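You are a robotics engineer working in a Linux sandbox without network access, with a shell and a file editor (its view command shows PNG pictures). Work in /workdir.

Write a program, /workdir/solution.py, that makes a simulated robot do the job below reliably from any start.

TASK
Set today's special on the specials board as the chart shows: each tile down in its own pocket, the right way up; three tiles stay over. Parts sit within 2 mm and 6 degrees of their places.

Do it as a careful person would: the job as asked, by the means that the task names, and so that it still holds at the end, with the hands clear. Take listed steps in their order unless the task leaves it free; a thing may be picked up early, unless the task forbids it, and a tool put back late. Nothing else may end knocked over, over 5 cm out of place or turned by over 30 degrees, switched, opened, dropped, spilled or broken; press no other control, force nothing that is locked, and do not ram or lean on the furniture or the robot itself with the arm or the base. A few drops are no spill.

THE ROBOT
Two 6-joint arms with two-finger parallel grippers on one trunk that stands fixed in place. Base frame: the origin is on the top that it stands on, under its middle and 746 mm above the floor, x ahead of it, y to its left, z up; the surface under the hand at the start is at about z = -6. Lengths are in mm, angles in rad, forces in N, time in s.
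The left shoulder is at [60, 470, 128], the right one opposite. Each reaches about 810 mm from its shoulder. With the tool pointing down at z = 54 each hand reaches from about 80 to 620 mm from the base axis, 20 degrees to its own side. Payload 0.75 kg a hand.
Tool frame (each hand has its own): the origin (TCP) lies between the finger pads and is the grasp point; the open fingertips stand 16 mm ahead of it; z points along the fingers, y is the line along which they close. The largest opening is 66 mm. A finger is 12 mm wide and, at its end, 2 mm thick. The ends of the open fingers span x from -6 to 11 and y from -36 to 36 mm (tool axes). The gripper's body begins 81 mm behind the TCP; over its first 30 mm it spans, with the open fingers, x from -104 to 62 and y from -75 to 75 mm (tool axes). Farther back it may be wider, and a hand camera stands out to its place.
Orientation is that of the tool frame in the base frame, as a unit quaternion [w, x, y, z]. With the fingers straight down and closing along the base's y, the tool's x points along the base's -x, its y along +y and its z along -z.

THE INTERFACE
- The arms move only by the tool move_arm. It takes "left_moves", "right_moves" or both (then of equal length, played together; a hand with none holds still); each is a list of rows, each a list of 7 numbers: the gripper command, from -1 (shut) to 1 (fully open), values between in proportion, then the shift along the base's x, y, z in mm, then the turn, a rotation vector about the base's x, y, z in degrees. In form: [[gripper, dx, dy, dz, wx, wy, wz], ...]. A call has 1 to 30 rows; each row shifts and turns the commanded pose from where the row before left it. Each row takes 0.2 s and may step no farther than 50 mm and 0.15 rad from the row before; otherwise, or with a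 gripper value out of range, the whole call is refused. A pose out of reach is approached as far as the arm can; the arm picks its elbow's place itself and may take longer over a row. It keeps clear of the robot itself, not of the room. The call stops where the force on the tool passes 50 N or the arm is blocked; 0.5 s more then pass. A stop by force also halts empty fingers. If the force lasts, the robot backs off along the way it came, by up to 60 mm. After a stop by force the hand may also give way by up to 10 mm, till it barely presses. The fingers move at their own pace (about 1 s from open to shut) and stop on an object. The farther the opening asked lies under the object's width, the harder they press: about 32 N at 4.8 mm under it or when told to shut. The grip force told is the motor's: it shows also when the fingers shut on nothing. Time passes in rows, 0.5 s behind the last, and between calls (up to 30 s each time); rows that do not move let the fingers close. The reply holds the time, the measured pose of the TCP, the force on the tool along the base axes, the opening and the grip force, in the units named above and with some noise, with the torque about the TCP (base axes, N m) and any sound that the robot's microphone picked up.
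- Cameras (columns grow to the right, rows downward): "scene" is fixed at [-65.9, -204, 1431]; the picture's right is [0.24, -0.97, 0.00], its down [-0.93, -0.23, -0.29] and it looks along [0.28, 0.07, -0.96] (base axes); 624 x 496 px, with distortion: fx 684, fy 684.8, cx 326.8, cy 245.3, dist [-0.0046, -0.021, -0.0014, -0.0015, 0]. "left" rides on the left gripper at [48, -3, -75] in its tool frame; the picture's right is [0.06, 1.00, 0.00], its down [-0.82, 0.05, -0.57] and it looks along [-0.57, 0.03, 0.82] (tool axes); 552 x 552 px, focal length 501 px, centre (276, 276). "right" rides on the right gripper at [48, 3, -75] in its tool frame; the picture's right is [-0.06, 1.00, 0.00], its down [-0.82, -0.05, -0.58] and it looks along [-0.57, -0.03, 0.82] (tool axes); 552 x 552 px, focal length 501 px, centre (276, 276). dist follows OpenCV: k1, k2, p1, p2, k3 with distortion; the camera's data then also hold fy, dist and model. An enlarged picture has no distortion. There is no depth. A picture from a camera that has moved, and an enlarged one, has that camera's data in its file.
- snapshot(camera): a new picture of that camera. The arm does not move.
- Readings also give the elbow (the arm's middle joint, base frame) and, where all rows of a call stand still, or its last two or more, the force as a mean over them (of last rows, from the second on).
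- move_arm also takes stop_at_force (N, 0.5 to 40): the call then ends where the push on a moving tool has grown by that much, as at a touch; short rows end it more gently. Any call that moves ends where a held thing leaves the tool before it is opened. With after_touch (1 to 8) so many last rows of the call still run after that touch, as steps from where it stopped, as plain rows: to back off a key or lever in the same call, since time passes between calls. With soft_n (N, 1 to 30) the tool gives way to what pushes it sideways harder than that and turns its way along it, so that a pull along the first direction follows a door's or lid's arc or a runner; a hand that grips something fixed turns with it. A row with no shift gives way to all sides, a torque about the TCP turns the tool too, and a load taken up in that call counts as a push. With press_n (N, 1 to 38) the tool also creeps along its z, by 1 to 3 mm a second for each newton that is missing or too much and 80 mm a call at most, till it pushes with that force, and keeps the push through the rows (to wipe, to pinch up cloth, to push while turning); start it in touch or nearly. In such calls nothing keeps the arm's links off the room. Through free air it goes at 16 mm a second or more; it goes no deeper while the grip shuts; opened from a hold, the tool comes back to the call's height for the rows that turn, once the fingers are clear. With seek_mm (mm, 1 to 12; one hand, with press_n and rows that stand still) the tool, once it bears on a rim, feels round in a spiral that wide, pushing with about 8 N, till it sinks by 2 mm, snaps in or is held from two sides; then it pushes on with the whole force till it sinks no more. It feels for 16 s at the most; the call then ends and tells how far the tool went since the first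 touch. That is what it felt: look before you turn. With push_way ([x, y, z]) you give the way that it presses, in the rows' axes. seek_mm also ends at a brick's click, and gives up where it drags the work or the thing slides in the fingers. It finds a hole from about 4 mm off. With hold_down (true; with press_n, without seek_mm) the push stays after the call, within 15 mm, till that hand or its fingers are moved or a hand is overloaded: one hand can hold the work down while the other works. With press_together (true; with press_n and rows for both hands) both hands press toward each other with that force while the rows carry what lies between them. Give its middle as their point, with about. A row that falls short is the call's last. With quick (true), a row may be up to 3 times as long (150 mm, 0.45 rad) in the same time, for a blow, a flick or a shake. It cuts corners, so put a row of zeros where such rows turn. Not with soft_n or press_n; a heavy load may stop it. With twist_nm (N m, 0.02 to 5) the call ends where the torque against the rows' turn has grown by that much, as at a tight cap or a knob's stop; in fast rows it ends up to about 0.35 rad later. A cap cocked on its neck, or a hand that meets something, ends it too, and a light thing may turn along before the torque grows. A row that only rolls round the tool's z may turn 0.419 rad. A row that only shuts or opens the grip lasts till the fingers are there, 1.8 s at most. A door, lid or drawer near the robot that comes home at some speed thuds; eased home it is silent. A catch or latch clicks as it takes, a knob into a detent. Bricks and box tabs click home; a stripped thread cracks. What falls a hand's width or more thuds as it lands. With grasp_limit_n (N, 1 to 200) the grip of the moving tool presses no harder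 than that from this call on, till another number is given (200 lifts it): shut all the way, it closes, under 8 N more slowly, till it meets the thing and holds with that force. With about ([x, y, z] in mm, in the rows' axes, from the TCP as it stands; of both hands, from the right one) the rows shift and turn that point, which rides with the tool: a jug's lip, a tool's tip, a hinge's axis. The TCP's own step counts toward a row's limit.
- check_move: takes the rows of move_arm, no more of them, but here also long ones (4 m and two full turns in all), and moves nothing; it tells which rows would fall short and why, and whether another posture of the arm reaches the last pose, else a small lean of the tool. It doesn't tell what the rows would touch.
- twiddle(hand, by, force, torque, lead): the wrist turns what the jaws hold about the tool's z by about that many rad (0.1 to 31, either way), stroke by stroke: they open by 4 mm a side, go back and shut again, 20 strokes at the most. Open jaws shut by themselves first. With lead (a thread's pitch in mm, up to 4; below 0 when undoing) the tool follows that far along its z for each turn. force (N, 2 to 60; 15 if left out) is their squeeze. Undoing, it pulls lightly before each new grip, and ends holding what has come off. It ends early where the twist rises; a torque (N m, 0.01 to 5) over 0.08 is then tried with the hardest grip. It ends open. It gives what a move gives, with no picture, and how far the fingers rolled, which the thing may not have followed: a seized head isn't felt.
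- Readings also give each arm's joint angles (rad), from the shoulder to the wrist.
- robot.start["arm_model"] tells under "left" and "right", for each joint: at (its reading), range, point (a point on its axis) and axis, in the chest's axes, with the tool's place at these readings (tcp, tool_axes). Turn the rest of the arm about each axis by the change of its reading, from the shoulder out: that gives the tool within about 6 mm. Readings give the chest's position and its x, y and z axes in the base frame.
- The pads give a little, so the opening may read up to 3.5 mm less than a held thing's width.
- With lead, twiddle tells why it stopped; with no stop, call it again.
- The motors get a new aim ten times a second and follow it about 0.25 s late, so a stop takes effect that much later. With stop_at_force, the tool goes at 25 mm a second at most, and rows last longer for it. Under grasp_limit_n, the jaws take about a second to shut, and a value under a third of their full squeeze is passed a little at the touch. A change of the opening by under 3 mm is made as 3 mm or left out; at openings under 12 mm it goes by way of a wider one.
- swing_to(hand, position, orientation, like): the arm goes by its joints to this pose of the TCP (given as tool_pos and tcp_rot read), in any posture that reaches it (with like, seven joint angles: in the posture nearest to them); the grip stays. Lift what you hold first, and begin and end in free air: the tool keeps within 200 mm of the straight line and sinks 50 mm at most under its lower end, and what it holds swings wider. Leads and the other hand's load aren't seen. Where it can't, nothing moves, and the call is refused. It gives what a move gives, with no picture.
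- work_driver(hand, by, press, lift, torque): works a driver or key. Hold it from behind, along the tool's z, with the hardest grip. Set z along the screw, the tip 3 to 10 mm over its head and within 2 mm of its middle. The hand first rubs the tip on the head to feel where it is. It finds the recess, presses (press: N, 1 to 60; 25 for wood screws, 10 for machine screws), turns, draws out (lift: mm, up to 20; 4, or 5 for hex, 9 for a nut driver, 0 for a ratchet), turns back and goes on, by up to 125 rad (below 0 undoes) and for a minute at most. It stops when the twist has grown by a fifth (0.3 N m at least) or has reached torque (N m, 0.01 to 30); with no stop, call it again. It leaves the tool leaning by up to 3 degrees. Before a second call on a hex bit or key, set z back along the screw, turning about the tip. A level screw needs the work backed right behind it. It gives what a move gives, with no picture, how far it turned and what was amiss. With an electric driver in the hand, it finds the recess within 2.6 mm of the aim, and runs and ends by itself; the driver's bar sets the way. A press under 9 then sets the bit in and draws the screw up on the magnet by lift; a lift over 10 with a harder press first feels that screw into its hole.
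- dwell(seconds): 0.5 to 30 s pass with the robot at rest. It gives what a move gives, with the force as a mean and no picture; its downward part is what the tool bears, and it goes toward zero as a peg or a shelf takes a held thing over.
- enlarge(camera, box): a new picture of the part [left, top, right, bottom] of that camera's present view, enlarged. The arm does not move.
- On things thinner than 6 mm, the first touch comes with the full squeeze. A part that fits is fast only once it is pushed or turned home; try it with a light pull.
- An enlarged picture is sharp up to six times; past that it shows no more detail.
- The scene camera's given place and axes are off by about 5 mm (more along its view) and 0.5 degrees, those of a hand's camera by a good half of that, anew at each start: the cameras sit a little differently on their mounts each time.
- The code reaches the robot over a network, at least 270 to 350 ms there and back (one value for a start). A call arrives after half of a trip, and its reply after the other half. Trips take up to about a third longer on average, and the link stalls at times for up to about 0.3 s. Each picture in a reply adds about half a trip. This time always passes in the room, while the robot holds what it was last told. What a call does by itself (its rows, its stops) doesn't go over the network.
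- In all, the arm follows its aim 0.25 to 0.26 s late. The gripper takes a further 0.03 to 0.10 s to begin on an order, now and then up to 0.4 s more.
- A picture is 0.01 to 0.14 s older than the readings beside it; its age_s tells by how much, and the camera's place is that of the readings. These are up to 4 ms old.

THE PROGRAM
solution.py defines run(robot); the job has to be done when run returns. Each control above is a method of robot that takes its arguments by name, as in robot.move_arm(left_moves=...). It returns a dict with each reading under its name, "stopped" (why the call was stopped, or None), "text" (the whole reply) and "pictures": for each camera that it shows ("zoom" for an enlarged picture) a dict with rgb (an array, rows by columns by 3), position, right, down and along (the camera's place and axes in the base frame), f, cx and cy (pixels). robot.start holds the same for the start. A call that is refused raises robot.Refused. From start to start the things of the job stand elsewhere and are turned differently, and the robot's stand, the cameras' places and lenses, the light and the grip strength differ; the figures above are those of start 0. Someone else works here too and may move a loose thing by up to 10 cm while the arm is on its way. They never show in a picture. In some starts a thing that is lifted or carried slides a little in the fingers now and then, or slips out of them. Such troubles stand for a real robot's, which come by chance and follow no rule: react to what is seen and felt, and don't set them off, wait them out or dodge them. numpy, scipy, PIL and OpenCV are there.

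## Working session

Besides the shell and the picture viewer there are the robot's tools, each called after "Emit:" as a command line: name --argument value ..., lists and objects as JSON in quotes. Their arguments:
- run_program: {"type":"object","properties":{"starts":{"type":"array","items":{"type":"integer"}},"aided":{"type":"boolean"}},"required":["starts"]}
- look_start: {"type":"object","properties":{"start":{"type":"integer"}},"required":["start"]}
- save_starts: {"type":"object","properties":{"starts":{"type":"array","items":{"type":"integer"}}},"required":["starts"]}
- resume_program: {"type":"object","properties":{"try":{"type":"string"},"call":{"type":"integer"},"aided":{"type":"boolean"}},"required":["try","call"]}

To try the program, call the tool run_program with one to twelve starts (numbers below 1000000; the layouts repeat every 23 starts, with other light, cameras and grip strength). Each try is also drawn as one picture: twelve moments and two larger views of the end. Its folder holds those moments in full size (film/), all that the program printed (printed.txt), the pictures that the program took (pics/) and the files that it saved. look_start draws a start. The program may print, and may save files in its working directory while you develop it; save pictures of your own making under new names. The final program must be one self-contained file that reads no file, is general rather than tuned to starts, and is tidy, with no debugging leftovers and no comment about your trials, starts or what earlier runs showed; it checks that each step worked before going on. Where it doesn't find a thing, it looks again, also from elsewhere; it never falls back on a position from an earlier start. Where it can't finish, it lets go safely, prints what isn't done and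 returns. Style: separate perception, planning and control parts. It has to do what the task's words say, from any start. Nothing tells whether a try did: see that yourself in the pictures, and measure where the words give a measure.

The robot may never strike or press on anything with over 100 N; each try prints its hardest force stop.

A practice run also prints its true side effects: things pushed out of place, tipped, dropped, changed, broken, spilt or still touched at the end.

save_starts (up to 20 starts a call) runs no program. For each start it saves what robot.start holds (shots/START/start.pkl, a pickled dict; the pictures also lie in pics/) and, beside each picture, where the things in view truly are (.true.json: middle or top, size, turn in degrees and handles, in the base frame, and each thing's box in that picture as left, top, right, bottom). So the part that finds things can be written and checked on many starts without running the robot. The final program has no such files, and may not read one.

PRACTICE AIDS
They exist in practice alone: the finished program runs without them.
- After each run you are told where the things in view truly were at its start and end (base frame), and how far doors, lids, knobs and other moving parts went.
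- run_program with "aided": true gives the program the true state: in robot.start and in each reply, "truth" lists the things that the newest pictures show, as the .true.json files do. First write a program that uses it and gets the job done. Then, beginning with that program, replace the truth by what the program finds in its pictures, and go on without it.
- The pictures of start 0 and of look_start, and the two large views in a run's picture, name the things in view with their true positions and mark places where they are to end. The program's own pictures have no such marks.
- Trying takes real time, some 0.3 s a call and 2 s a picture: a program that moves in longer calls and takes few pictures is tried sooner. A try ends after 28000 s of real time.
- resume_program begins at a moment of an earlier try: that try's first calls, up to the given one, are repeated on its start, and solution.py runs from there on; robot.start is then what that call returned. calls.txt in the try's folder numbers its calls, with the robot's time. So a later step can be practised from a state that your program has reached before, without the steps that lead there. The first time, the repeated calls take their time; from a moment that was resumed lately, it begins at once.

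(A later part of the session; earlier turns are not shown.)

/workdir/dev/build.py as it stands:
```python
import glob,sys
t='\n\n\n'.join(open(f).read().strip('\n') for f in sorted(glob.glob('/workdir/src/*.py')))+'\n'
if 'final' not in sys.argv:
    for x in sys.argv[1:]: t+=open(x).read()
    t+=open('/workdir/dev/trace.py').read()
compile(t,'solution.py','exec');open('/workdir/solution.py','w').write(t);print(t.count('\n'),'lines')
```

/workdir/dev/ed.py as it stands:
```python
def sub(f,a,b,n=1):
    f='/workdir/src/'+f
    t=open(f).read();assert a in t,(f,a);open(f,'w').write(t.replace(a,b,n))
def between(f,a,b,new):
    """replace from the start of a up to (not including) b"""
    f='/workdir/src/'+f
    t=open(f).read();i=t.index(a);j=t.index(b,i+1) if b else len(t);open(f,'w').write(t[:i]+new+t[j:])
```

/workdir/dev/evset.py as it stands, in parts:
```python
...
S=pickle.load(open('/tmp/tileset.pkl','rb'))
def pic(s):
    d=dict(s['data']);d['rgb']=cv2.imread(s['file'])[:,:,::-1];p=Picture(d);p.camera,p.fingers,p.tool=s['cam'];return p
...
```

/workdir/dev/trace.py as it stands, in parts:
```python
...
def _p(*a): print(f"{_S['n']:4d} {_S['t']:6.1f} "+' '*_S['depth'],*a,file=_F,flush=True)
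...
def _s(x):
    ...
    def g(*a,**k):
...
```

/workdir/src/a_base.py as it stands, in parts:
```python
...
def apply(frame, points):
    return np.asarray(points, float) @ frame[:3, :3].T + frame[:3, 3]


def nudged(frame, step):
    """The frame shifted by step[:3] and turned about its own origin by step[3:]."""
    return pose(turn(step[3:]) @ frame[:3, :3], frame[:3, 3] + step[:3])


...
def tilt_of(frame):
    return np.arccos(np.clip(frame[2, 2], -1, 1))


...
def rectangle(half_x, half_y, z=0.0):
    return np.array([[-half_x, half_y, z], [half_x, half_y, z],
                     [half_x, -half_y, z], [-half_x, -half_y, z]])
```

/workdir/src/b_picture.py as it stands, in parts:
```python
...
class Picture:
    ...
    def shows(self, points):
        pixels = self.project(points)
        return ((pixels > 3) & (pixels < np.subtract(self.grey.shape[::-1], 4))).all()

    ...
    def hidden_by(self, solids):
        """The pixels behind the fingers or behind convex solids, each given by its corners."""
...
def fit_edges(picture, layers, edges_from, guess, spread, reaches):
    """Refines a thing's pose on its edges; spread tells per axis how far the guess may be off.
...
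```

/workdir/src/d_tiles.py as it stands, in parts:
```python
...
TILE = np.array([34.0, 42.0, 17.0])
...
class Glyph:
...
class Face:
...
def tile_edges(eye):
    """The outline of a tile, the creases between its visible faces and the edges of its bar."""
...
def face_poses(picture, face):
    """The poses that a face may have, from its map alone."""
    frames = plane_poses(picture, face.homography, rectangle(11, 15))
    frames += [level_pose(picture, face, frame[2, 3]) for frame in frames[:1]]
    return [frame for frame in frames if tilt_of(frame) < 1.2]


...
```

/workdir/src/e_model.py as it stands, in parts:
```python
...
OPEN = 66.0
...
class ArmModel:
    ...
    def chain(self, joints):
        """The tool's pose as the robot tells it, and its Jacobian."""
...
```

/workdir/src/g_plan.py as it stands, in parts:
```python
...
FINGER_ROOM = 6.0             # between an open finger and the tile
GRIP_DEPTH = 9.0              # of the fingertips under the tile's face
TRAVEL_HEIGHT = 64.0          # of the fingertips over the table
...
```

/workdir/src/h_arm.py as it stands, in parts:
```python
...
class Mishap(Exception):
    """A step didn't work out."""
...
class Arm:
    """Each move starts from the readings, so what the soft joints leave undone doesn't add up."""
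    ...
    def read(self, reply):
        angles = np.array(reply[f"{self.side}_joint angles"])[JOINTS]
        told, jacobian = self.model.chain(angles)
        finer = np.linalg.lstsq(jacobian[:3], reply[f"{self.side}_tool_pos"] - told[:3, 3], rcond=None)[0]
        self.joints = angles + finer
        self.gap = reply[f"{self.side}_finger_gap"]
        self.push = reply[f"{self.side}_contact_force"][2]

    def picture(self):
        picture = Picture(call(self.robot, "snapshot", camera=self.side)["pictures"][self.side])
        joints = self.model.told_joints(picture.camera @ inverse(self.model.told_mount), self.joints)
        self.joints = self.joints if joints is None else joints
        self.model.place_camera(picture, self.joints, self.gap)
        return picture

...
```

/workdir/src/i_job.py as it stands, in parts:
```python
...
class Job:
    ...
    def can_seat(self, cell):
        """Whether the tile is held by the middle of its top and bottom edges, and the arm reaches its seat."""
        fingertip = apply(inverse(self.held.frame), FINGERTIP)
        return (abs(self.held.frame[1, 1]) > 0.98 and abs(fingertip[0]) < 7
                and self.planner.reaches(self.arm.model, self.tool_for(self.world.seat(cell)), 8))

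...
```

View /workdir/view/a.png

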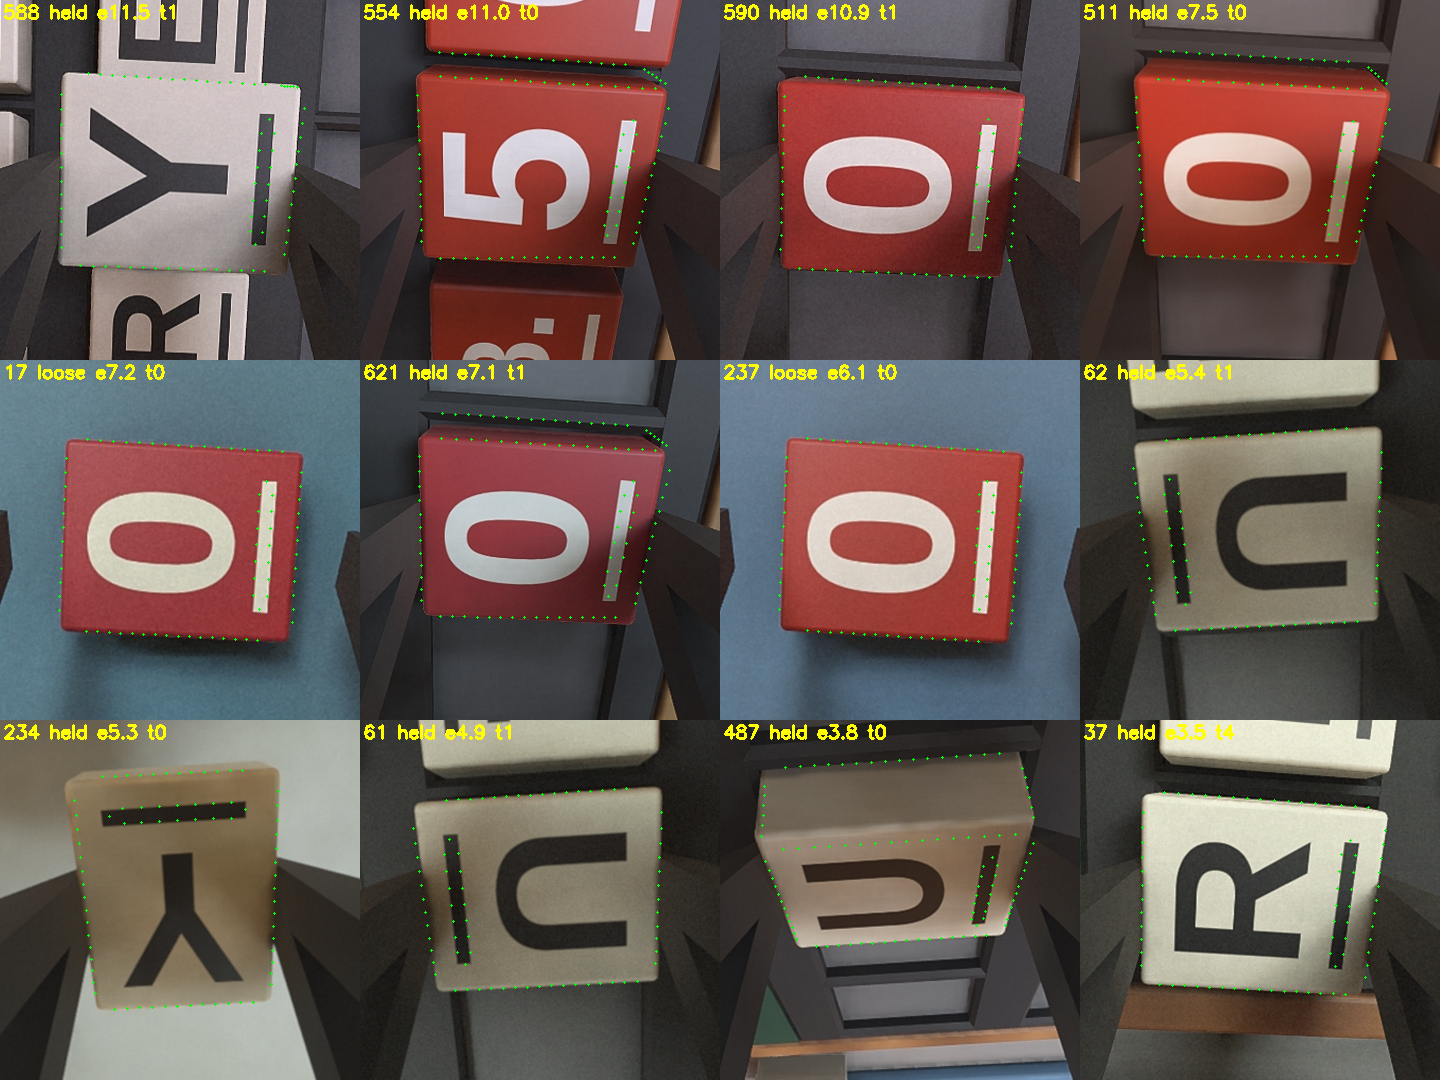

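```bash
cd /workdir && cat > /tmp/v1.py <<'E'
def measure_tile(picture, glyph, guesses, held=False):
    layers = cv2.GaussianBlur(picture.rgb, (0, 0), 1.0) / (-100 if glyph.light else 100)
    if not held:
        layers[picture.hidden_by([])] = np.nan
    fits = [fit_edges(picture, layers, tile_edges, guess, [15] * 3 + [0.3] * 3, reaches)
            for guess in guesses if picture.shows(apply(guess, rectangle(*TILE[:2] / 2))) for reaches in ((3.0, 2.0, 1.2, 1.0),(1.4,1.2,1.0,1.0))]
    best = max(fits, key=lambda fit: fit.support, default=None)
    return best.frame if best and best.support > 0.6 and best.count > 35 else None
E
cat > /tmp/v2.py <<'E'
def face_edges(eye): return [e for e in tile_edges(eye) if e[0][2]>-1.5]
def measure_tile(picture, glyph, guesses, held=False):
    layers = cv2.GaussianBlur(picture.rgb, (0, 0), 1.0) / (-100 if glyph.light else 100)
    if not held:
        layers[picture.hidden_by([])] = np.nan
    sp=[15] * 3 + [0.3] * 3
    guesses=[guess for guess in guesses if picture.shows(apply(guess, rectangle(*TILE[:2] / 2)))]
    guesses=[fit_edges(picture, layers, edges, guess,sp,(3.0,2.0)).frame for guess in guesses for edges in (face_edges,tile_edges)]
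    fits = [fit_edges(picture, layers, tile_edges, guess, sp, (1.2,1.0,1.0)) for guess in guesses]
    best = max(fits, key=lambda fit: fit.support, default=None)
    return best.frame if best and best.support > 0.6 and best.count > 35 else None
E
cat > /tmp/d.py <<'E'
import sys;sys.argv.append('lib')
exec(open('/workdir/dev/evset.py').read())
for i in (588,554,590,511,17,621,237,62,234,61):
    s=S[i];p=pic(s);g=Glyph(*s['glyph']);G=face_poses(p,Face(g,0,s['H']))
    layers = cv2.GaussianBlur(p.rgb, (0, 0), 1.0) / (-100 if g.light else 100)
    out=[]
    for x in G:
        for re in((3,2,1.2,1),(1.4,1.2,1,1)):
            f=fit_edges(p,layers,tile_edges,x,[15]*3+[.3]*3,re);out.append(f"{np.degrees(tilt_of(x)):.0f}/{x[2,3]:.0f}->{np.degrees(tilt_of(f.frame)):.0f}/{f.frame[2,3]:.0f} s{f.support:.2f}")
    print(i,' | '.join(out))
E
python /tmp/d.py; python dev/evset.py /tmp/v1.py;python dev/evset.py /tmp/v2.py
```

```text
588 12/74->4/72 s0.82 | 12/74->4/72 s0.82 | 16/74->13/72 s0.85 | 16/74->5/72 s0.82 | 0/74->5/72 s0.82 | 0/74->5/72 s0.82
554 5/28->11/30 s0.64 | 5/28->11/30 s0.64 | 40/28->44/34 s0.51 | 40/28->45/33 s0.52 | 0/28->11/30 s0.64 | 0/28->0/28 s0.87
590 4/27->2/28 s0.76 | 4/27->7/29 s0.64 | 32/27->12/28 s0.83 | 32/27->3/26 s0.82 | 0/27->3/27 s0.78 | 0/27->2/28 s0.78
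511 4/23->7/25 s0.69 | 4/23->0/24 s0.86 | 49/24->28/21 s0.46 | 49/24->46/22 s0.45 | 0/23->8/25 s0.72 | 0/23->0/24 s0.86
17 11/28->7/30 s0.94 | 11/28->7/30 s0.94 | 13/28->1/29 s0.90 | 13/28->9/30 s0.92 | 0/28->1/29 s0.90 | 0/28->0/29 s0.90
621 3/23->8/26 s0.71 | 3/23->1/24 s0.88 | 43/23->26/23 s0.56 | 43/23->36/22 s0.53 | 0/23->8/26 s0.71 | 0/23->1/24 s0.88
237 10/29->6/30 s0.94 | 10/29->6/30 s0.94 | 15/29->0/29 s0.90 | 15/29->0/29 s0.90 | 0/29->1/29 s0.90 | 0/29->1/29 s0.90
62 5/35->6/35 s0.85 | 5/35->6/35 s0.85 | 19/35->0/35 s0.85 | 19/35->0/35 s0.85 | 0/35->0/35 s0.85 | 0/35->0/35 s0.85
234 7/73->5/73 s0.88 | 7/73->5/73 s0.88 | 33/73->5/73 s0.79 | 33/73->15/79 s0.47 | 0/73->0/75 s0.83 | 0/73->0/75 s0.83
61 3/40->6/39 s0.85 | 3/40->6/39 s0.85 | 18/40->1/39 s0.85 | 18/40->1/39 s0.85 | 0/40->0/39 s0.85 | 0/40->0/39 s0.85
held wht 270 noface 9 nofit 0 [ 0.8   1.42  2.03  5.06 11.51]
held red 97 noface 0 nofit 0 [ 0.65  1.6   2.72  5.27 10.88]
loose wht 144 noface 0 nofit 0 [0.98 1.28 1.46 1.67 2.68]
loose red 48 noface 0 nofit 0 [1.04 2.28 2.78 6.7  7.24]
seat wht 56 noface 0 nofit 0 [1.08 1.93 2.39 2.86 2.91]
seat red 21 noface 2 nofit 0 [0.65 1.08 2.65 5.54 6.26]
held wht 270 noface 9 nofit 0 [ 0.8   1.38  1.85  3.5  10.95]
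held red 97 noface 0 nofit 0 [0.64 1.7  2.55 3.88 4.41]
loose wht 144 noface 0 nofit 0 [0.98 1.32 1.63 3.4  4.11]
loose red 48 noface 0 nofit 0 [1.08 2.4  3.44 6.64 7.18]
seat wht 56 noface 0 nofit 0 [ 1.09  1.94  2.55 24.24 50.24]
seat red 21 noface 2 nofit 0 [0.65 0.99 2.46 2.88 2.98]
```

```bash
cd /workdir && cat > /tmp/e4.py <<'E'
exec(open('/workdir/dev/ed.py').read())
between('d_tiles.py','def measure_tile',None,'''def measure_tile(picture, glyph, guesses, held=False):
    """A tile's pose from a close picture, or None; of fits that are about as good, the most level one."""
    layers = cv2.GaussianBlur(picture.rgb, (0, 0), 1.0) / (-100 if glyph.light else 100)
    if not held:
        layers[picture.hidden_by([])] = np.nan
    fits = [fit_edges(picture, layers, tile_edges, guess, [15] * 3 + [0.3] * 3, np.geomspace(reach, 1.0, 4))
            for guess in guesses if picture.shows(apply(guess, rectangle(*TILE[:2] / 2)))
            for reach in (3.0, 1.4)]
    best = max((fit for fit in fits if fit.support > 0.6 and fit.count > 35),
               key=lambda fit: fit.support - 0.6 * min(tilt_of(fit.frame), 0.15), default=None)
    return best and best.frame
''')
E
python /tmp/e4.py; time python dev/evset.py
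```

```text
held wht 270 noface 9 nofit 0 [0.8  1.37 1.93 3.41 7.44]
held red 97 noface 0 nofit 0 [0.64 1.41 2.28 2.83 4.45]
loose wht 144 noface 0 nofit 0 [0.97 1.28 1.45 1.67 2.69]
loose red 48 noface 0 nofit 0 [0.87 1.66 2.49 2.67 2.75]
seat wht 56 noface 0 nofit 0 [1.03 1.77 2.26 2.7  2.81]
seat red 21 noface 2 nofit 0 [0.63 0.81 1.75 2.15 2.25]
real	0m20.879s
user	0m39.789s
sys	0m1.034s
```

View /workdir/view/a.png

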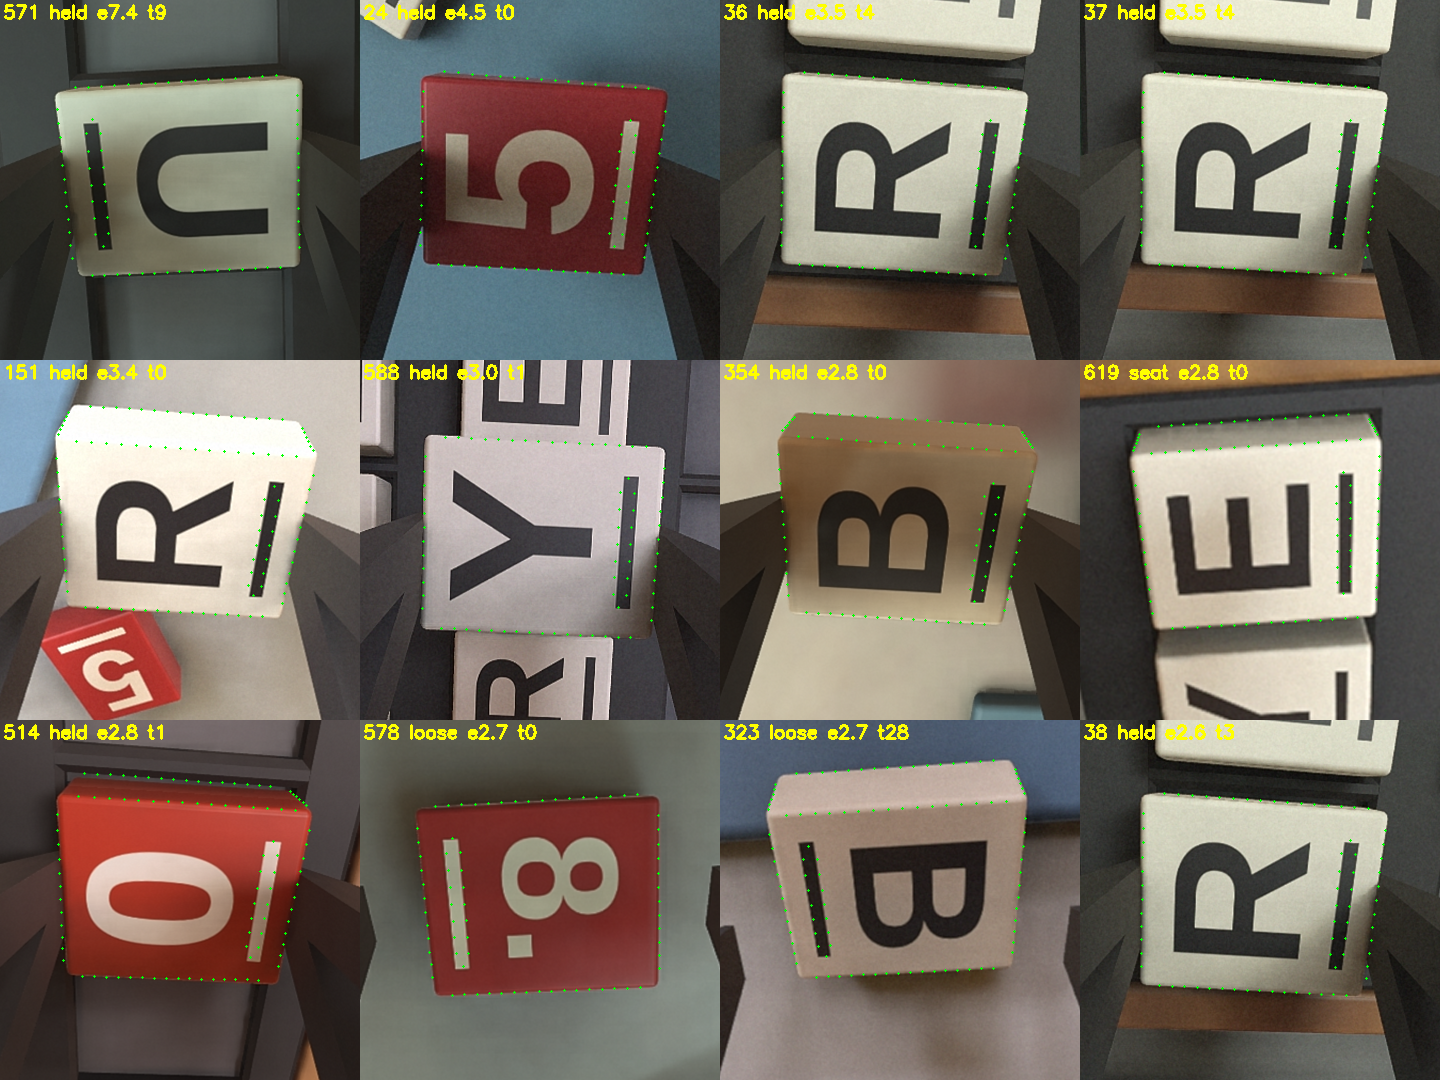

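```bash
cd /workdir && cat > dev/slides.py <<'E'
import glob,re,sys,numpy as np
for d in sorted(sum((glob.glob(f'/workdir/runs/{r}_start*') for r in sys.argv[1:]),[])):
    prev=None;out=[]
    for l in open(d+'/trace.txt'):
        w=l.split()
        if len(w)<3: continue
        if w[2] in('let_go','recover'): prev=None
        if w[2]=='sight_held':
            v=np.array(re.findall(r'-?\d+\.\d*',l.split(']',1)[1]),float)[:6]
            if prev is not None and np.linalg.norm((v-prev)[:3])>1.9: out.append(f"{w[0]}:{(v-prev)[[0,2,4]].round(1).tolist()}")
            prev=v
    print(d.split('/')[-1],*out)
E
python dev/slides.py 012 014 017 018
```

```text
012_start1
012_start2
012_start3
012_start4
012_start5 484:[1.5, -1.5, -1.0]
012_start6
012_start7
012_start9
014_start2302 114:[0.0, 4.8, -0.6] 372:[-2.0, 2.7, -0.2]
014_start2308
014_start2309
014_start2310 120:[-1.4, 1.7, 0.3]
014_start2315
014_start2318 151:[0.3, -1.7, 5.9]
017_start2308
017_start2309 326:[-0.5, 2.8, -0.8] 531:[0.7, 3.1, -1.9]
017_start2310 114:[0.9, 4.2, -0.7]
017_start2315
017_start2318
018_start2310 138:[0.0, 3.4, -0.1] 230:[0.4, 3.5, -1.8]
018_start4608
018_start4611
018_start4612
018_start4613 69:[-1.6, 1.4, 2.6]
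018_start4614 539:[1.1, 4.2, -5.2]
018_start4616 242:[-0.1, 5.4, -4.5]
018_start4617 65:[-1.9, 1.7, 2.7] 423:[0.5, -1.8, 0.2] 427:[-0.6, 1.8, 0.8] 565:[0.3, 3.3, -0.5]
018_start4619
018_start4620
018_start4621 286:[0.4, 8.4, -3.0] 378:[0.3, -1.5, 5.7]
018_start4622 462:[1.1, -2.3, 6.1] 467:[-1.1, 2.3, -6.3]
```

```bash
cd /workdir && sed -i 's/GRIP_DEPTH = 9.0  /GRIP_DEPTH = 10.0 /' src/g_plan.py && cat > dev/inject.py <<'E'

# ---------------- development only: made-up troubles, to exercise the recovery paths
_rng=np.random.default_rng();_I=dict(carry=0,drop=0,take=0,ins=0)
MOST_MISHAPS=40
_co=Job.carry_over
def _carry(self,place):
    _I['carry']+=1;_I['drop']=_I['carry']%4==2 and _I['carry']<28
    try: return _co(self,place)
    finally: _I['drop']=0
Job.carry_over=_carry
_play=Arm.play
def _play2(self,steps):
    if _I['drop'] and len(steps)>4:
        _I['drop']=0;k=min(len(steps),int(_rng.uniform(0.1,1.3)*len(steps))+1,24);o=self.opening;key=self.side+'_moves'
        stop=_rng.random()<0.7
        rows=self.rows(steps[:k]+[np.zeros(6)]*5)[key]
        for r in rows[max(k-1,0):k+2]: r[0]=2*(self.gap+7)/OPEN-1
        self.read(self.robot.move_arm(**{key:rows}));_p('INJECT drop',k,len(steps),stop,_s(self.tool))
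        if stop: raise Mishap('made-up slip')
        steps=steps[k:]
    return _play(self,steps)
Arm.play=_play2
_take=Job.take
def _take2(self,tile,cell):
    _I['take']+=1
    if _I['take'] in (4,15):
        a=_rng.uniform(0,7);tile.frame=nudged(tile.frame,np.r_[95*np.cos(a),95*np.sin(a),0,0,0,.5]);_p('INJECT tile')
    return _take(self,tile,cell)
Job.take=_take2
_ins=Job.insert
def _ins2(self,cell):
    _I['ins']+=1
    if _I['ins'] in (5,13):
        a=_rng.uniform(0,7);r=_rng.choice([12,40,70]);old=self.world.board;self.world.board=nudged(old,np.r_[r*np.cos(a),r*np.sin(a),0,0,0,_rng.normal()*.08])
        if self.can_seat(cell): _p('INJECT board',r,a)
        else: self.world.board=old;_I['ins']-=1
    return _ins(self,cell)
Job.insert=_ins2
_cp=Job.chart_pictures
Job.chart_pictures=lambda self:itertools.chain(itertools.islice(_cp(self),3,None),_cp(self))
E
python dev/build.py dev/inject.py
```

```text
1861 lines
```

Emit:
run_program --starts '[4608,4621,6900,6903,6907,6909]' --aided true

```text
start 4608: the program ran to its end; ended at 3762 s after 1954 calls; force stops 0; side effects: none; picture: runs/019_start4608/film.png
truly, at the start (base frame, mm): specials board middle [405.0, -70.0, 9.0], turned -98.0 degrees; letter tile middle [469.0, 224.0, 17.0], turned -103.0 degrees; letter tile middle [261.0, -303.0, 17.0], turned -12.0 degrees; letter tile middle [450.0, -424.0, 17.0], turned -136.0 degrees; letter tile middle [312.0, 176.0, 17.0], turned 167.0 degrees; letter tile middle [468.0, 167.0, 17.0], turned 118.0 degrees; letter tile middle [202.0, 269.0, 13.0], turned -22.0 degrees; letter tile middle [159.0, -376.0, 7.0], turned 26.0 degrees; letter tile middle [425.0, -557.0, 13.0], turned -177.0 degrees; letter tile middle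 [239.0, 57.0, 7.0], turned 61.0 degrees; letter tile middle [348.0, -392.0, 17.0], turned -95.0 degrees; price tile middle [246.0, -434.0, 17.0], turned 106.0 degrees; price tile middle [426.0, -356.0, 17.0], turned -5.0 degrees; price tile middle [451.0, 302.0, 17.0], turned 114.0 degrees; price tile middle [377.0, 246.0, 17.0], turned 179.0 degrees; spare letter tile middle [356.0, -304.0, 17.0], turned -94.0 degrees
truly, at the end (base frame, mm): 
Stopped: a tile isn't where it was.
Not done: row 1 pocket 5, row 2 pocket 6, row 3 pocket 4

start 4621: the program ran to its end; ended at 1175 s after 787 calls; force stops 0; side effects: none; picture: runs/019_start4621/film.png
truly, at the start (base frame, mm): specials board middle [419.0, -23.0, 7.0], turned -93.0 degrees; letter tile middle [297.0, 355.0, 15.0], turned -54.0 degrees; letter tile middle [572.0, 295.0, 11.0], turned 39.0 degrees; letter tile middle [240.0, -303.0, 15.0], turned 1.0 degrees; letter tile middle [464.0, -359.0, 15.0], turned -141.0 degrees; letter tile middle [396.0, 160.0, 15.0], turned -168.0 degrees; letter tile middle [459.0, 171.0, 15.0], turned -7.0 degrees; letter tile middle [269.0, 288.0, 15.0], turned 103.0 degrees; letter tile middle [251.0, -381.0, 15.0], turned 99.0 degrees; letter tile middle [416.0, -518.0, 10.0], turned -79.0 degrees; letter tile middle [330.0, 197.0, 15.0], turned -151.0 degrees; letter tile middle [345.0, -369.0, 15.0], turned -82.0 degrees; price tile middle [237.0, -504.0, 15.0], turned 165.0 degrees; price tile middle [564.0, -329.0, 5.0], turned 163.0 degrees; price tile middle [537.0, 367.0, 15.0], turned -47.0 degrees; price tile middle [395.0, 282.0, 15.0], turned -176.0 degrees
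truly, at the end (base frame, mm): specials board middle [419.0, -24.0, 7.0], turned -93.0 degrees; letter tile middle [466.0, 75.0, 20.0], turned -93.0 degrees; letter tile middle [457.0, -86.0, 20.0], turned -93.0 degrees; letter tile middle [462.0, -6.0, 20.0], turned -93.0 degrees; letter tile middle [459.0, -45.0, 20.0], turned -92.0 degrees; letter tile middle [463.0, 35.0, 20.0], turned -93.0 degrees; letter tile middle [402.0, 37.0, 20.0], turned -93.0 degrees; letter tile middle [404.0, 77.0, 20.0], turned -93.0 degrees; letter tile middle [456.0, -126.0, 20.0], turned -93.0 degrees; letter tile middle [398.0, -43.0, 20.0], turned -93.0 degrees; letter tile middle [396.0, -83.0, 20.0], turned -93.0 degrees; letter tile middle [394.0, -123.0, 20.0], turned -93.0 degrees; price tile middle [339.0, 40.0, 20.0], turned -93.0 degrees; price tile middle [338.0, 0.0, 20.0], turned -93.0 degrees; price tile middle [336.0, -40.0, 20.0], turned -93.0 degrees; price tile middle [334.0, -80.0, 20.0], turned -93.0 degrees
The board is set as the chart shows.

start 6900: the program ran to its end; ended at 1190 s after 719 calls; force stops 0; side effects: none; picture: runs/019_start6900/film.png
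truly, at the start (base frame, mm): specials board middle [370.0, -24.0, 4.0], turned -88.0 degrees; letter tile middle [258.0, 358.0, 12.0], turned 150.0 degrees; letter tile middle [449.0, 288.0, 12.0], turned -94.0 degrees; letter tile middle [294.0, -235.0, 12.0], turned -6.0 degrees; letter tile middle [531.0, -346.0, 12.0], turned -26.0 degrees; letter tile middle [322.0, 178.0, 12.0], turned -128.0 degrees; letter tile middle [415.0, 201.0, 12.0], turned 35.0 degrees; letter tile middle [177.0, 252.0, 8.0], turned 30.0 degrees; letter tile middle [300.0, -329.0, 12.0], turned -98.0 degrees; letter tile middle [580.0, -435.0, 8.0], turned 55.0 degrees; letter tile middle [194.0, 145.0, 8.0], turned 63.0 degrees; letter tile middle [392.0, -313.0, 12.0], turned -89.0 degrees; price tile middle [312.0, -501.0, 2.0], turned 32.0 degrees; price tile middle [538.0, -267.0, 12.0], turned -29.0 degrees; price tile middle [454.0, 353.0, 12.0], turned -78.0 degrees; price tile middle [354.0, 297.0, 12.0], turned -172.0 degrees
truly, at the end (base frame, mm): specials board middle [371.0, -23.0, 4.0], turned -87.0 degrees; letter tile middle [409.0, 78.0, 17.0], turned -87.0 degrees; letter tile middle [411.0, 39.0, 17.0], turned -87.0 degrees; letter tile middle [413.0, -2.0, 17.0], turned -87.0 degrees; letter tile middle [414.0, -42.0, 17.0], turned -87.0 degrees; letter tile middle [416.0, -81.0, 17.0], turned -87.0 degrees; letter tile middle [348.0, 35.0, 17.0], turned -87.0 degrees; letter tile middle [347.0, 76.0, 17.0], turned -87.0 degrees; letter tile middle [418.0, -122.0, 17.0], turned -87.0 degrees; letter tile middle [352.0, -45.0, 17.0], turned -87.0 degrees; letter tile middle [354.0, -85.0, 17.0], turned 93.0 degrees; letter tile middle [357.0, -124.0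, 17.0], turned -88.0 degrees; price tile middle [287.0, 33.0, 17.0], turned -88.0 degrees; price tile middle [289.0, -8.0, 17.0], turned -87.0 degrees; price tile middle [290.0, -47.0, 17.0], turned -87.0 degrees; price tile middle [292.0, -87.0, 17.0], turned -87.0 degrees
Stopped: not all tiles were found.
Not done: row 2 pocket 5

start 6903: the program ran to its end; ended at 1400 s after 816 calls; force stops 0; side effects: none; picture: runs/019_start6903/film.png
truly, at the start (base frame, mm): specials board middle [351.0, -23.0, 2.0], turned -100.0 degrees; letter tile middle [320.0, 475.0, 5.0], turned -9.0 degrees; letter tile middle [439.0, 330.0, 10.0], turned 124.0 degrees; letter tile middle [265.0, -251.0, 10.0], turned -10.0 degrees; letter tile middle [470.0, -364.0, 10.0], turned -176.0 degrees; letter tile middle [401.0, 214.0, 10.0], turned -129.0 degrees; letter tile middle [566.0, 303.0, 0.0], turned -164.0 degrees; letter tile middle [282.0, 315.0, 10.0], turned -93.0 degrees; letter tile middle [203.0, -318.0, 10.0], turned 84.0 degrees; letter tile middle [434.0, -511.0, 0.0], turned 18.0 degrees; letter tile middle [318.0, 227.0, 10.0], turned -55.0 degrees; letter tile middle [357.0, -336.0, 10.0], turned -93.0 degrees; price tile middle [262.0, -495.0, 0.0], turned 90.0 degrees; price tile middle [420.0, -243.0, 10.0], turned -121.0 degrees; price tile middle [516.0, 369.0, 10.0], turned -76.0 degrees; price tile middle [377.0, 319.0, 10.0], turned -170.0 degrees
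truly, at the end (base frame, mm): specials board middle [351.0, -23.0, 2.0], turned -100.0 degrees; letter tile middle [410.0, 68.0, 15.0], turned -101.0 degrees; letter tile middle [403.0, 29.0, 15.0], turned -100.0 degrees; letter tile middle [396.0, -11.0, 15.0], turned -100.0 degrees; letter tile middle [389.0, -50.0, 15.0], turned -100.0 degrees; letter tile middle [383.0, -89.0, 15.0], turned -100.0 degrees; letter tile middle [342.0, 39.0, 15.0], turned -100.0 degrees; letter tile middle [349.0, 79.0, 15.0], turned -100.0 degrees; letter tile middle [337.0, -181.0, 6.0], turned 171.0 degrees; letter tile middle [328.0, -40.0, 15.0], turned -100.0 degrees; letter tile middle [320.0, -79.0, 15.0], turned -100.0 degrees; letter tile middle [314.0, -119.0, 15.0], turned -100.0 degrees; price tile middle [280.0, 51.0, 15.0], turned -100.0 degrees; price tile middle [274.0, 11.0, 15.0], turned -100.0 degrees; price tile middle [266.0, -28.0, 15.0], turned -100.0 degrees; price tile middle [260.0, -69.0, 15.0], turned -100.0 degrees
Stopped: not all tiles were found.
Not done: row 1 pocket 6

start 6907: the program ran to its end; ended at 1120 s after 732 calls; force stops 0; side effects: none; picture: runs/019_start6907/film.png
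truly, at the start (base frame, mm): specials board middle [382.0, 18.0, 9.0], turned -95.0 degrees; letter tile middle [348.0, 525.0, 17.0], turned -83.0 degrees; letter tile middle [544.0, 297.0, 7.0], turned -14.0 degrees; letter tile middle [225.0, -179.0, 17.0], turned -17.0 degrees; letter tile middle [314.0, 273.0, 17.0], turned -80.0 degrees; letter tile middle [436.0, 267.0, 17.0], turned -146.0 degrees; letter tile middle [225.0, -281.0, 17.0], turned -72.0 degrees; letter tile middle [421.0, -430.0, 17.0], turned -29.0 degrees; letter tile middle [231.0, 340.0, 17.0], turned -109.0 degrees; letter tile middle [306.0, -274.0, 17.0], turned -100.0 degrees; price tile middle [236.0, -431.0, 7.0], turned -8.0 degrees; price tile middle [380.0, -253.0, 17.0], turned 68.0 degrees; price tile middle [570.0, 445.0, 13.0], turned 165.0 degrees; price tile middle [377.0, 391.0, 17.0], turned 175.0 degrees; spare letter tile middle [320.0, -186.0, 17.0], turned -98.0 degrees; tile board middle [306.0, -274.0, 4.0], turned -99.0 degrees
truly, at the end (base frame, mm): specials board middle [382.0, 18.0, 9.0], turned -95.0 degrees; letter tile middle [433.0, 114.0, 22.0], turned -95.0 degrees; letter tile middle [419.0, -46.0, 22.0], turned -95.0 degrees; letter tile middle [426.0, 35.0, 22.0], turned -95.0 degrees; letter tile middle [422.0, -5.0, 22.0], turned -95.0 degrees; letter tile middle [429.0, 74.0, 22.0], turned -95.0 degrees; letter tile middle [368.0, 80.0, 22.0], turned -94.0 degrees; letter tile middle [371.0, 119.0, 22.0], turned -95.0 degrees; letter tile middle [415.0, -86.0, 22.0], turned -95.0 degrees; letter tile middle [361.0, -1.0, 22.0], turned -95.0 degrees; letter tile middle [357.0, -40.0, 22.0], turned -95.0 degrees; letter tile middle [353.0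, -80.0, 22.0], turned -95.0 degrees; price tile middle [306.0, 84.0, 22.0], turned -95.0 degrees; price tile middle [303.0, 45.0, 22.0], turned -95.0 degrees; price tile middle [299.0, 4.0, 22.0], turned -95.0 degrees; price tile middle [296.0, -35.0, 22.0], turned -95.0 degrees
The board is set as the chart shows.

start 6909: the program ran to its end; ended at 1036 s after 689 calls; force stops 5, the hardest at 50 N; side effects: none; picture: runs/019_start6909/film.png
truly, at the start (base frame, mm): specials board middle [395.0, -17.0, 9.0], turned -88.0 degrees; letter tile middle [257.0, 464.0, 17.0], turned -134.0 degrees; letter tile middle [521.0, 380.0, 7.0], turned 142.0 degrees; letter tile middle [240.0, -291.0, 17.0], turned -1.0 degrees; letter tile middle [422.0, -369.0, 17.0], turned -131.0 degrees; letter tile middle [380.0, 230.0, 17.0], turned 101.0 degrees; letter tile middle [403.0, 297.0, 17.0], turned -110.0 degrees; letter tile middle [172.0, -384.0, 13.0], turned 72.0 degrees; letter tile middle [484.0, -457.0, 17.0], turned -85.0 degrees; letter tile middle [264.0, 236.0, 17.0], turned 2.0 degrees; letter tile middle [344.0, -360.0, 17.0], turned -84.0 degrees; price tile middle [211.0, -511.0, 17.0], turned -155.0 degrees; price tile middle [408.0, -290.0, 17.0], turned -108.0 degrees; price tile middle [515.0, 449.0, 12.0], turned -34.0 degrees; price tile middle [332.0, 332.0, 17.0], turned -173.0 degrees; spare letter tile middle [334.0, -272.0, 17.0], turned -83.0 degrees
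truly, at the end (base frame, mm): specials board middle [395.0, -17.0, 9.0], turned -88.0 degrees; letter tile middle [433.0, 84.0, 22.0], turned -88.0 degrees; letter tile middle [435.0, 44.0, 22.0], turned -88.0 degrees; letter tile middle [437.0, 4.0, 22.0], turned -88.0 degrees; letter tile middle [438.0, -36.0, 22.0], turned -88.0 degrees; letter tile middle [206.0, -4.0, 15.0], turned -107.0 degrees; letter tile middle [373.0, 42.0, 22.0], turned -88.0 degrees; letter tile middle [425.0, 24.0, 39.0], turned -90.0 degrees; letter tile middle [209.0, 43.0, 7.0], turned -91.0 degrees; letter tile middle [377.0, -37.0, 22.0], turned -88.0 degrees; letter tile middle [377.0, -77.0, 22.0], turned -88.0 degrees; letter tile middle [379.0, -118.0, 22.0], turned -88.0 degrees; price tile middle [244.0, 56.0, 19.0], turned -79.0 degrees; price tile middle [313.0, 0.0, 22.0], turned -88.0 degrees; price tile middle [515.0, 449.0, 12.0], turned -34.0 degrees; price tile middle [321.0, -49.0, 27.0], turned -92.0 degrees
Stopped: there is no room to put a tile down.
Not done: row 1 pocket 5, row 1 pocket 6, row 2 pocket 1, row 3 pocket 2, row 3 pocket 4, row 3 pocket 5
```

```bash
cd /workdir && python dev/stats.py 019 2>&1 | grep -v "slides\|board \[\|TEXT\|STOPPED" | cut -c1-170; grep -h "read_chart" runs/019_*/trace.txt | cut -c1-60; python - <<'E'
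import cv2,glob,numpy as np
ims=[cv2.imread(sorted(glob.glob(f'/workdir/runs/019_start{s}/film/*'))[-1]) for s in (4608,6900,6903,6909)]
ims=[cv2.resize(i[40:340,120:520],None,fx=1.7,fy=1.7,interpolation=cv2.INTER_CUBIC) for i in ims]
cv2.imwrite('/workdir/view/a.png',np.vstack([np.hstack(ims[:2]),np.hstack(ims[2:])]))
E
```

```text
019_start4608 1954 3762.3  END real 3369 cpu 320 | goes {0: 5, 1: 11, 2: 1} asides 2 checks 12 / 12 refind 2 searches 36
     5 x MISHAP made-up slip ['79', '203', '285', '412', '513']
     1 x MISHAP a tile is out of reach ['118']
     35 x MISHAP a tile isn't where it was ['432', '613', '645', '678', '780', '812']
019_start4621 787 1173.9  END real 1216 cpu 76 | goes {0: 8, 1: 15, 2: 1} asides 6 checks 17 / 16 refind 2 searches 1
     2 x MISHAP a tile has slipped out of the fingers ['85', '205']
     2 x MISHAP a tile isn't where it was ['121', '408']
     1 x MISHAP the hand has no clear way ['236']
     5 x MISHAP made-up slip ['262', '364', '462', '580', '688']
019_start6900 719 1189.9  END real 1155 cpu 74 | goes {0: 6, 1: 14} asides 2 checks 14 / 14 refind 2 searches 2
     5 x MISHAP made-up slip ['87', '203', '281', '477', '573']
     2 x MISHAP a tile isn't where it was ['125', '402']
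     1 x MISHAP a tile has slipped out of the fingers ['382']
019_start6903 816 1399.3  END real 1372 cpu 77 | goes {0: 6, 1: 13, 2: 1} asides 6 checks 14 / 14 refind 2 searches 2
     4 x MISHAP a tile has slipped out of the fingers ['97', '393', '491', '599']
     2 x MISHAP a tile isn't where it was ['129', '402']
     2 x MISHAP made-up slip ['210', '294']
019_start6907 732 1119.4  END real 1142 cpu 67 | goes {1: 14, 0: 7, 3: 1} asides 2 checks 15 / 15 refind 2 searches 1
     1 x MISHAP a tile has slipped out of the fingers ['95']
     3 x MISHAP a tile isn't where it was ['153', '429', '626']
     5 x MISHAP made-up slip ['231', '280', '384', '477', '588']
     1 x MISHAP the hand has no clear way ['254']
019_start6909 689 1035.5  END real 1103 cpu 58 | goes {1: 7, 0: 5, 2: 1, 3: 1} asides 40 checks 9 / 9 refind 1 searches 1
     4 x MISHAP a tile has slipped out of the fingers ['101', '220', '332', '512']
     2 x MISHAP a tile isn't where it was ['149', '521']
     4 x MISHAP stopped in row 1 (right hand): the force on the tool passed its limit at 50 N (the readings are from after the stop); the commanded pose is now the measu 
     1 x MISHAP made-up slip ['620']
     1 x MISHAP stopped in row 1 (left hand): the force on the tool passed its limit at 50 N (the readings are from after the stop); the commanded pose is now the measur 
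     29 x MISHAP there is no room to put a tile down ['655', '656', '657', '658', '659', '660']
  37   81.5   read_chart [0] 15 11 [ 553.  106.   11.  571. 
  37   81.7   read_chart [0] 15 11 [ 552.  142.    5.  581. 
  42   92.8   read_chart [0] 15 11 [ 539.  189.    3.  608. 
  46  104.5   read_chart [0] 15 11 [ 538.  176.    1.  571. 
  43   92.8   read_chart [0] 15 11 [ 540.  187.   14.  549. 
  42   92.1   read_chart [0] 15 11 [ 526.  180.   13.  592. 
```

View /workdir/view/a.png

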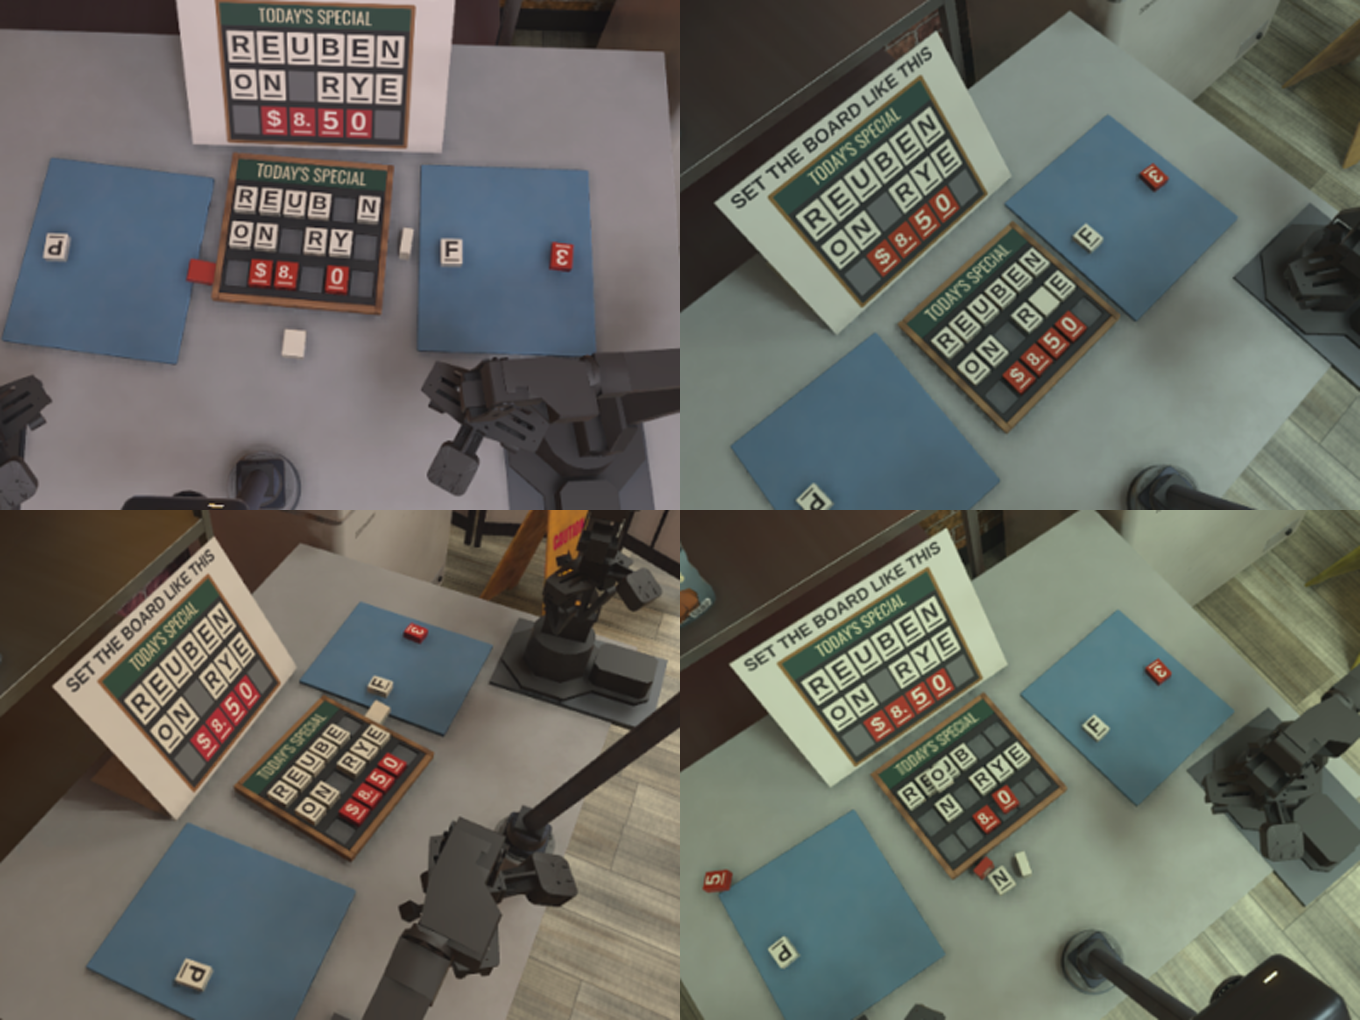

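```bash
cd /workdir; awk '($1>=620 && $1<=655)' runs/019_start6909/trace.txt | grep -v "look\|TEXT\|STOPPED\|fit_board" | cut -c1-170 | head -30; for x in "4621 236" "6907 254" "4608 118"; do set -- $x; echo; awk -v n=$2 '($1>=n-3 && $1<=n)' runs/019_start$1/trace.txt | grep -v "look ->" | cut -c1-170 | tail -7; done
```

```text
 620  937.0    INJECT drop 16 16 True [422.1  25.4  83.2] h-90.0 t1.1
 620  937.0    MISHAP made-up slip
 620  937.0  recover (1,0) 1
 621  938.5   let_go
 622  940.3    set_opening [1] 54.0 gap 53.9
 624  942.5   note -> (<B [436.6 -35.5  32.9] h-87.9 t0.0>,<8 [312.   -2.9  23.8] h-89.0 t0.0>,<O [420.8  30.4  32.9] h-88.7 t0.0>,<R [437.2  82.3  23.8] h-88.7 t0.0>,<N 
 624  942.5  move_tile <O [420.8  30.4  32.9] h-88.7 t0.0> (1,0)
 624  942.5   take <O [420.8  30.4  32.9] h-88.7 t0.0> (1,0)
 624  942.5    plan_grasp -> G(left [420.7  34.1  39.1] h91.3 t0.0 w42c0.46)
 626  948.8     note -> (<U! [436.    4.3  33.4] h-88.6 t0.2>,<O! [415.2  37.1  51.1] h-88.4 t4.2>,<R! [433.9  83.7  34.4] h-88.1 t1.6>)
 626  948.8    sight_tile -> <O! [415.2  37.1  51.1] h-88.4 t4.2>
 626  948.8    plan_grasp -> G(left [414.7  40.7  57.4] h91.6 t4.2 w42c0.01)
 628  952.3    settle [1] [ 0.1  1.8  0.1  0.3 -0.1  0. ]
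 629  952.3     note -> (<O! [415.4  36.7  49.8] h-88.2 t1.2>,<R! [433.9  83.9  33.2] h-88.8 t0.3>)
 629  952.3    sight_tile -> <O! [415.4  36.7  49.8] h-88.2 t1.2>
 632  956.3    settle [3] [-1.1 -0.3 -1.9  0.   0.5  0.1]
 634  958.4    lower [2] [-0.8  0.3 -2.   0.3  0.4  0.1]
 635  960.0    set_opening [1] 30.0 gap 41.0
 637  961.1   sight_held [1] [4.1 0.6 4.4] [ 2.1 -0.3  0.8] gap 41.0
 637  961.1   insert (1,0)
 639  962.9     sight_held [1] [4.2 0.6 4.3] [ 1.6 -0.2  0.3] gap 41.0
 639  962.9    sight_both [1] tile-seat [ 0.3  0.7 42.  -0.   0.3  0.5] seat-known [0. 0. 0. 0. 0. 0.]
 640  964.7    settle [1] [ 0.2 -0.   1.5  0.2  0.4 -0. ]
 649  974.1    settle [9] [ 1.9 -2.   3.6 -0.6 -0.5 -0.1]
 650  974.1     sight_held [1] [ 4.7  0.7 -1.1] [ 1.2 -1.8  0.5] gap 41.0
 650  974.1    sight_both [1] tile-seat [ 2.1 -2.6 16.5  0.9 -0.1 -0.3] seat-known [0. 0. 0. 0. 0. 0.]
 654  979.2     MISHAP stopped in row 1 (left hand): the force on the tool passed its limit at 50 N (the readings are from after the stop); the commanded pose is now the 
 654  979.2  recover (1,0) 1
 655  980.6   set_aside (1,0)
 655  980.6    resting_place -> None

 234  388.5    find_board_again
 234  388.5     look [348.58 -54.62  16.19] 320.0 (right)
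 236  391.0     fit_board -> Fit([411.3 -26.6  16.2] h-93.0 t0.0 s1.00 n153)
 236  391.0    MISHAP the hand has no clear way
 236  391.0  recover (0,1) 4

 252  425.7    find_board_again
 252  425.7     look [412.52 -14.84  19.39] 320.0 (right)
 254  427.8     fit_board -> Fit([386.5  15.5  19.4] h-94.9 t0.0 s0.96 n132)
 254  427.8    MISHAP the hand has no clear way
 254  427.8  recover (2,2) 1

 118  209.6    is_seated [0] True U [-1.  -0.1 -0.4  1.8 -0.1  0.1]
 118  209.6   check_seat -> True
 118  209.6  move_tile <$ [ 244.5 -435.    24.1] h105.3 t0.0> (2,1)
 118  209.6   take <$ [ 244.5 -435.    24.1] h105.3 t0.0> (2,1)
 118  209.6    INJECT tile
 118  209.6     MISHAP a tile is out of reach
 118  209.6  recover (2,1) 1
```

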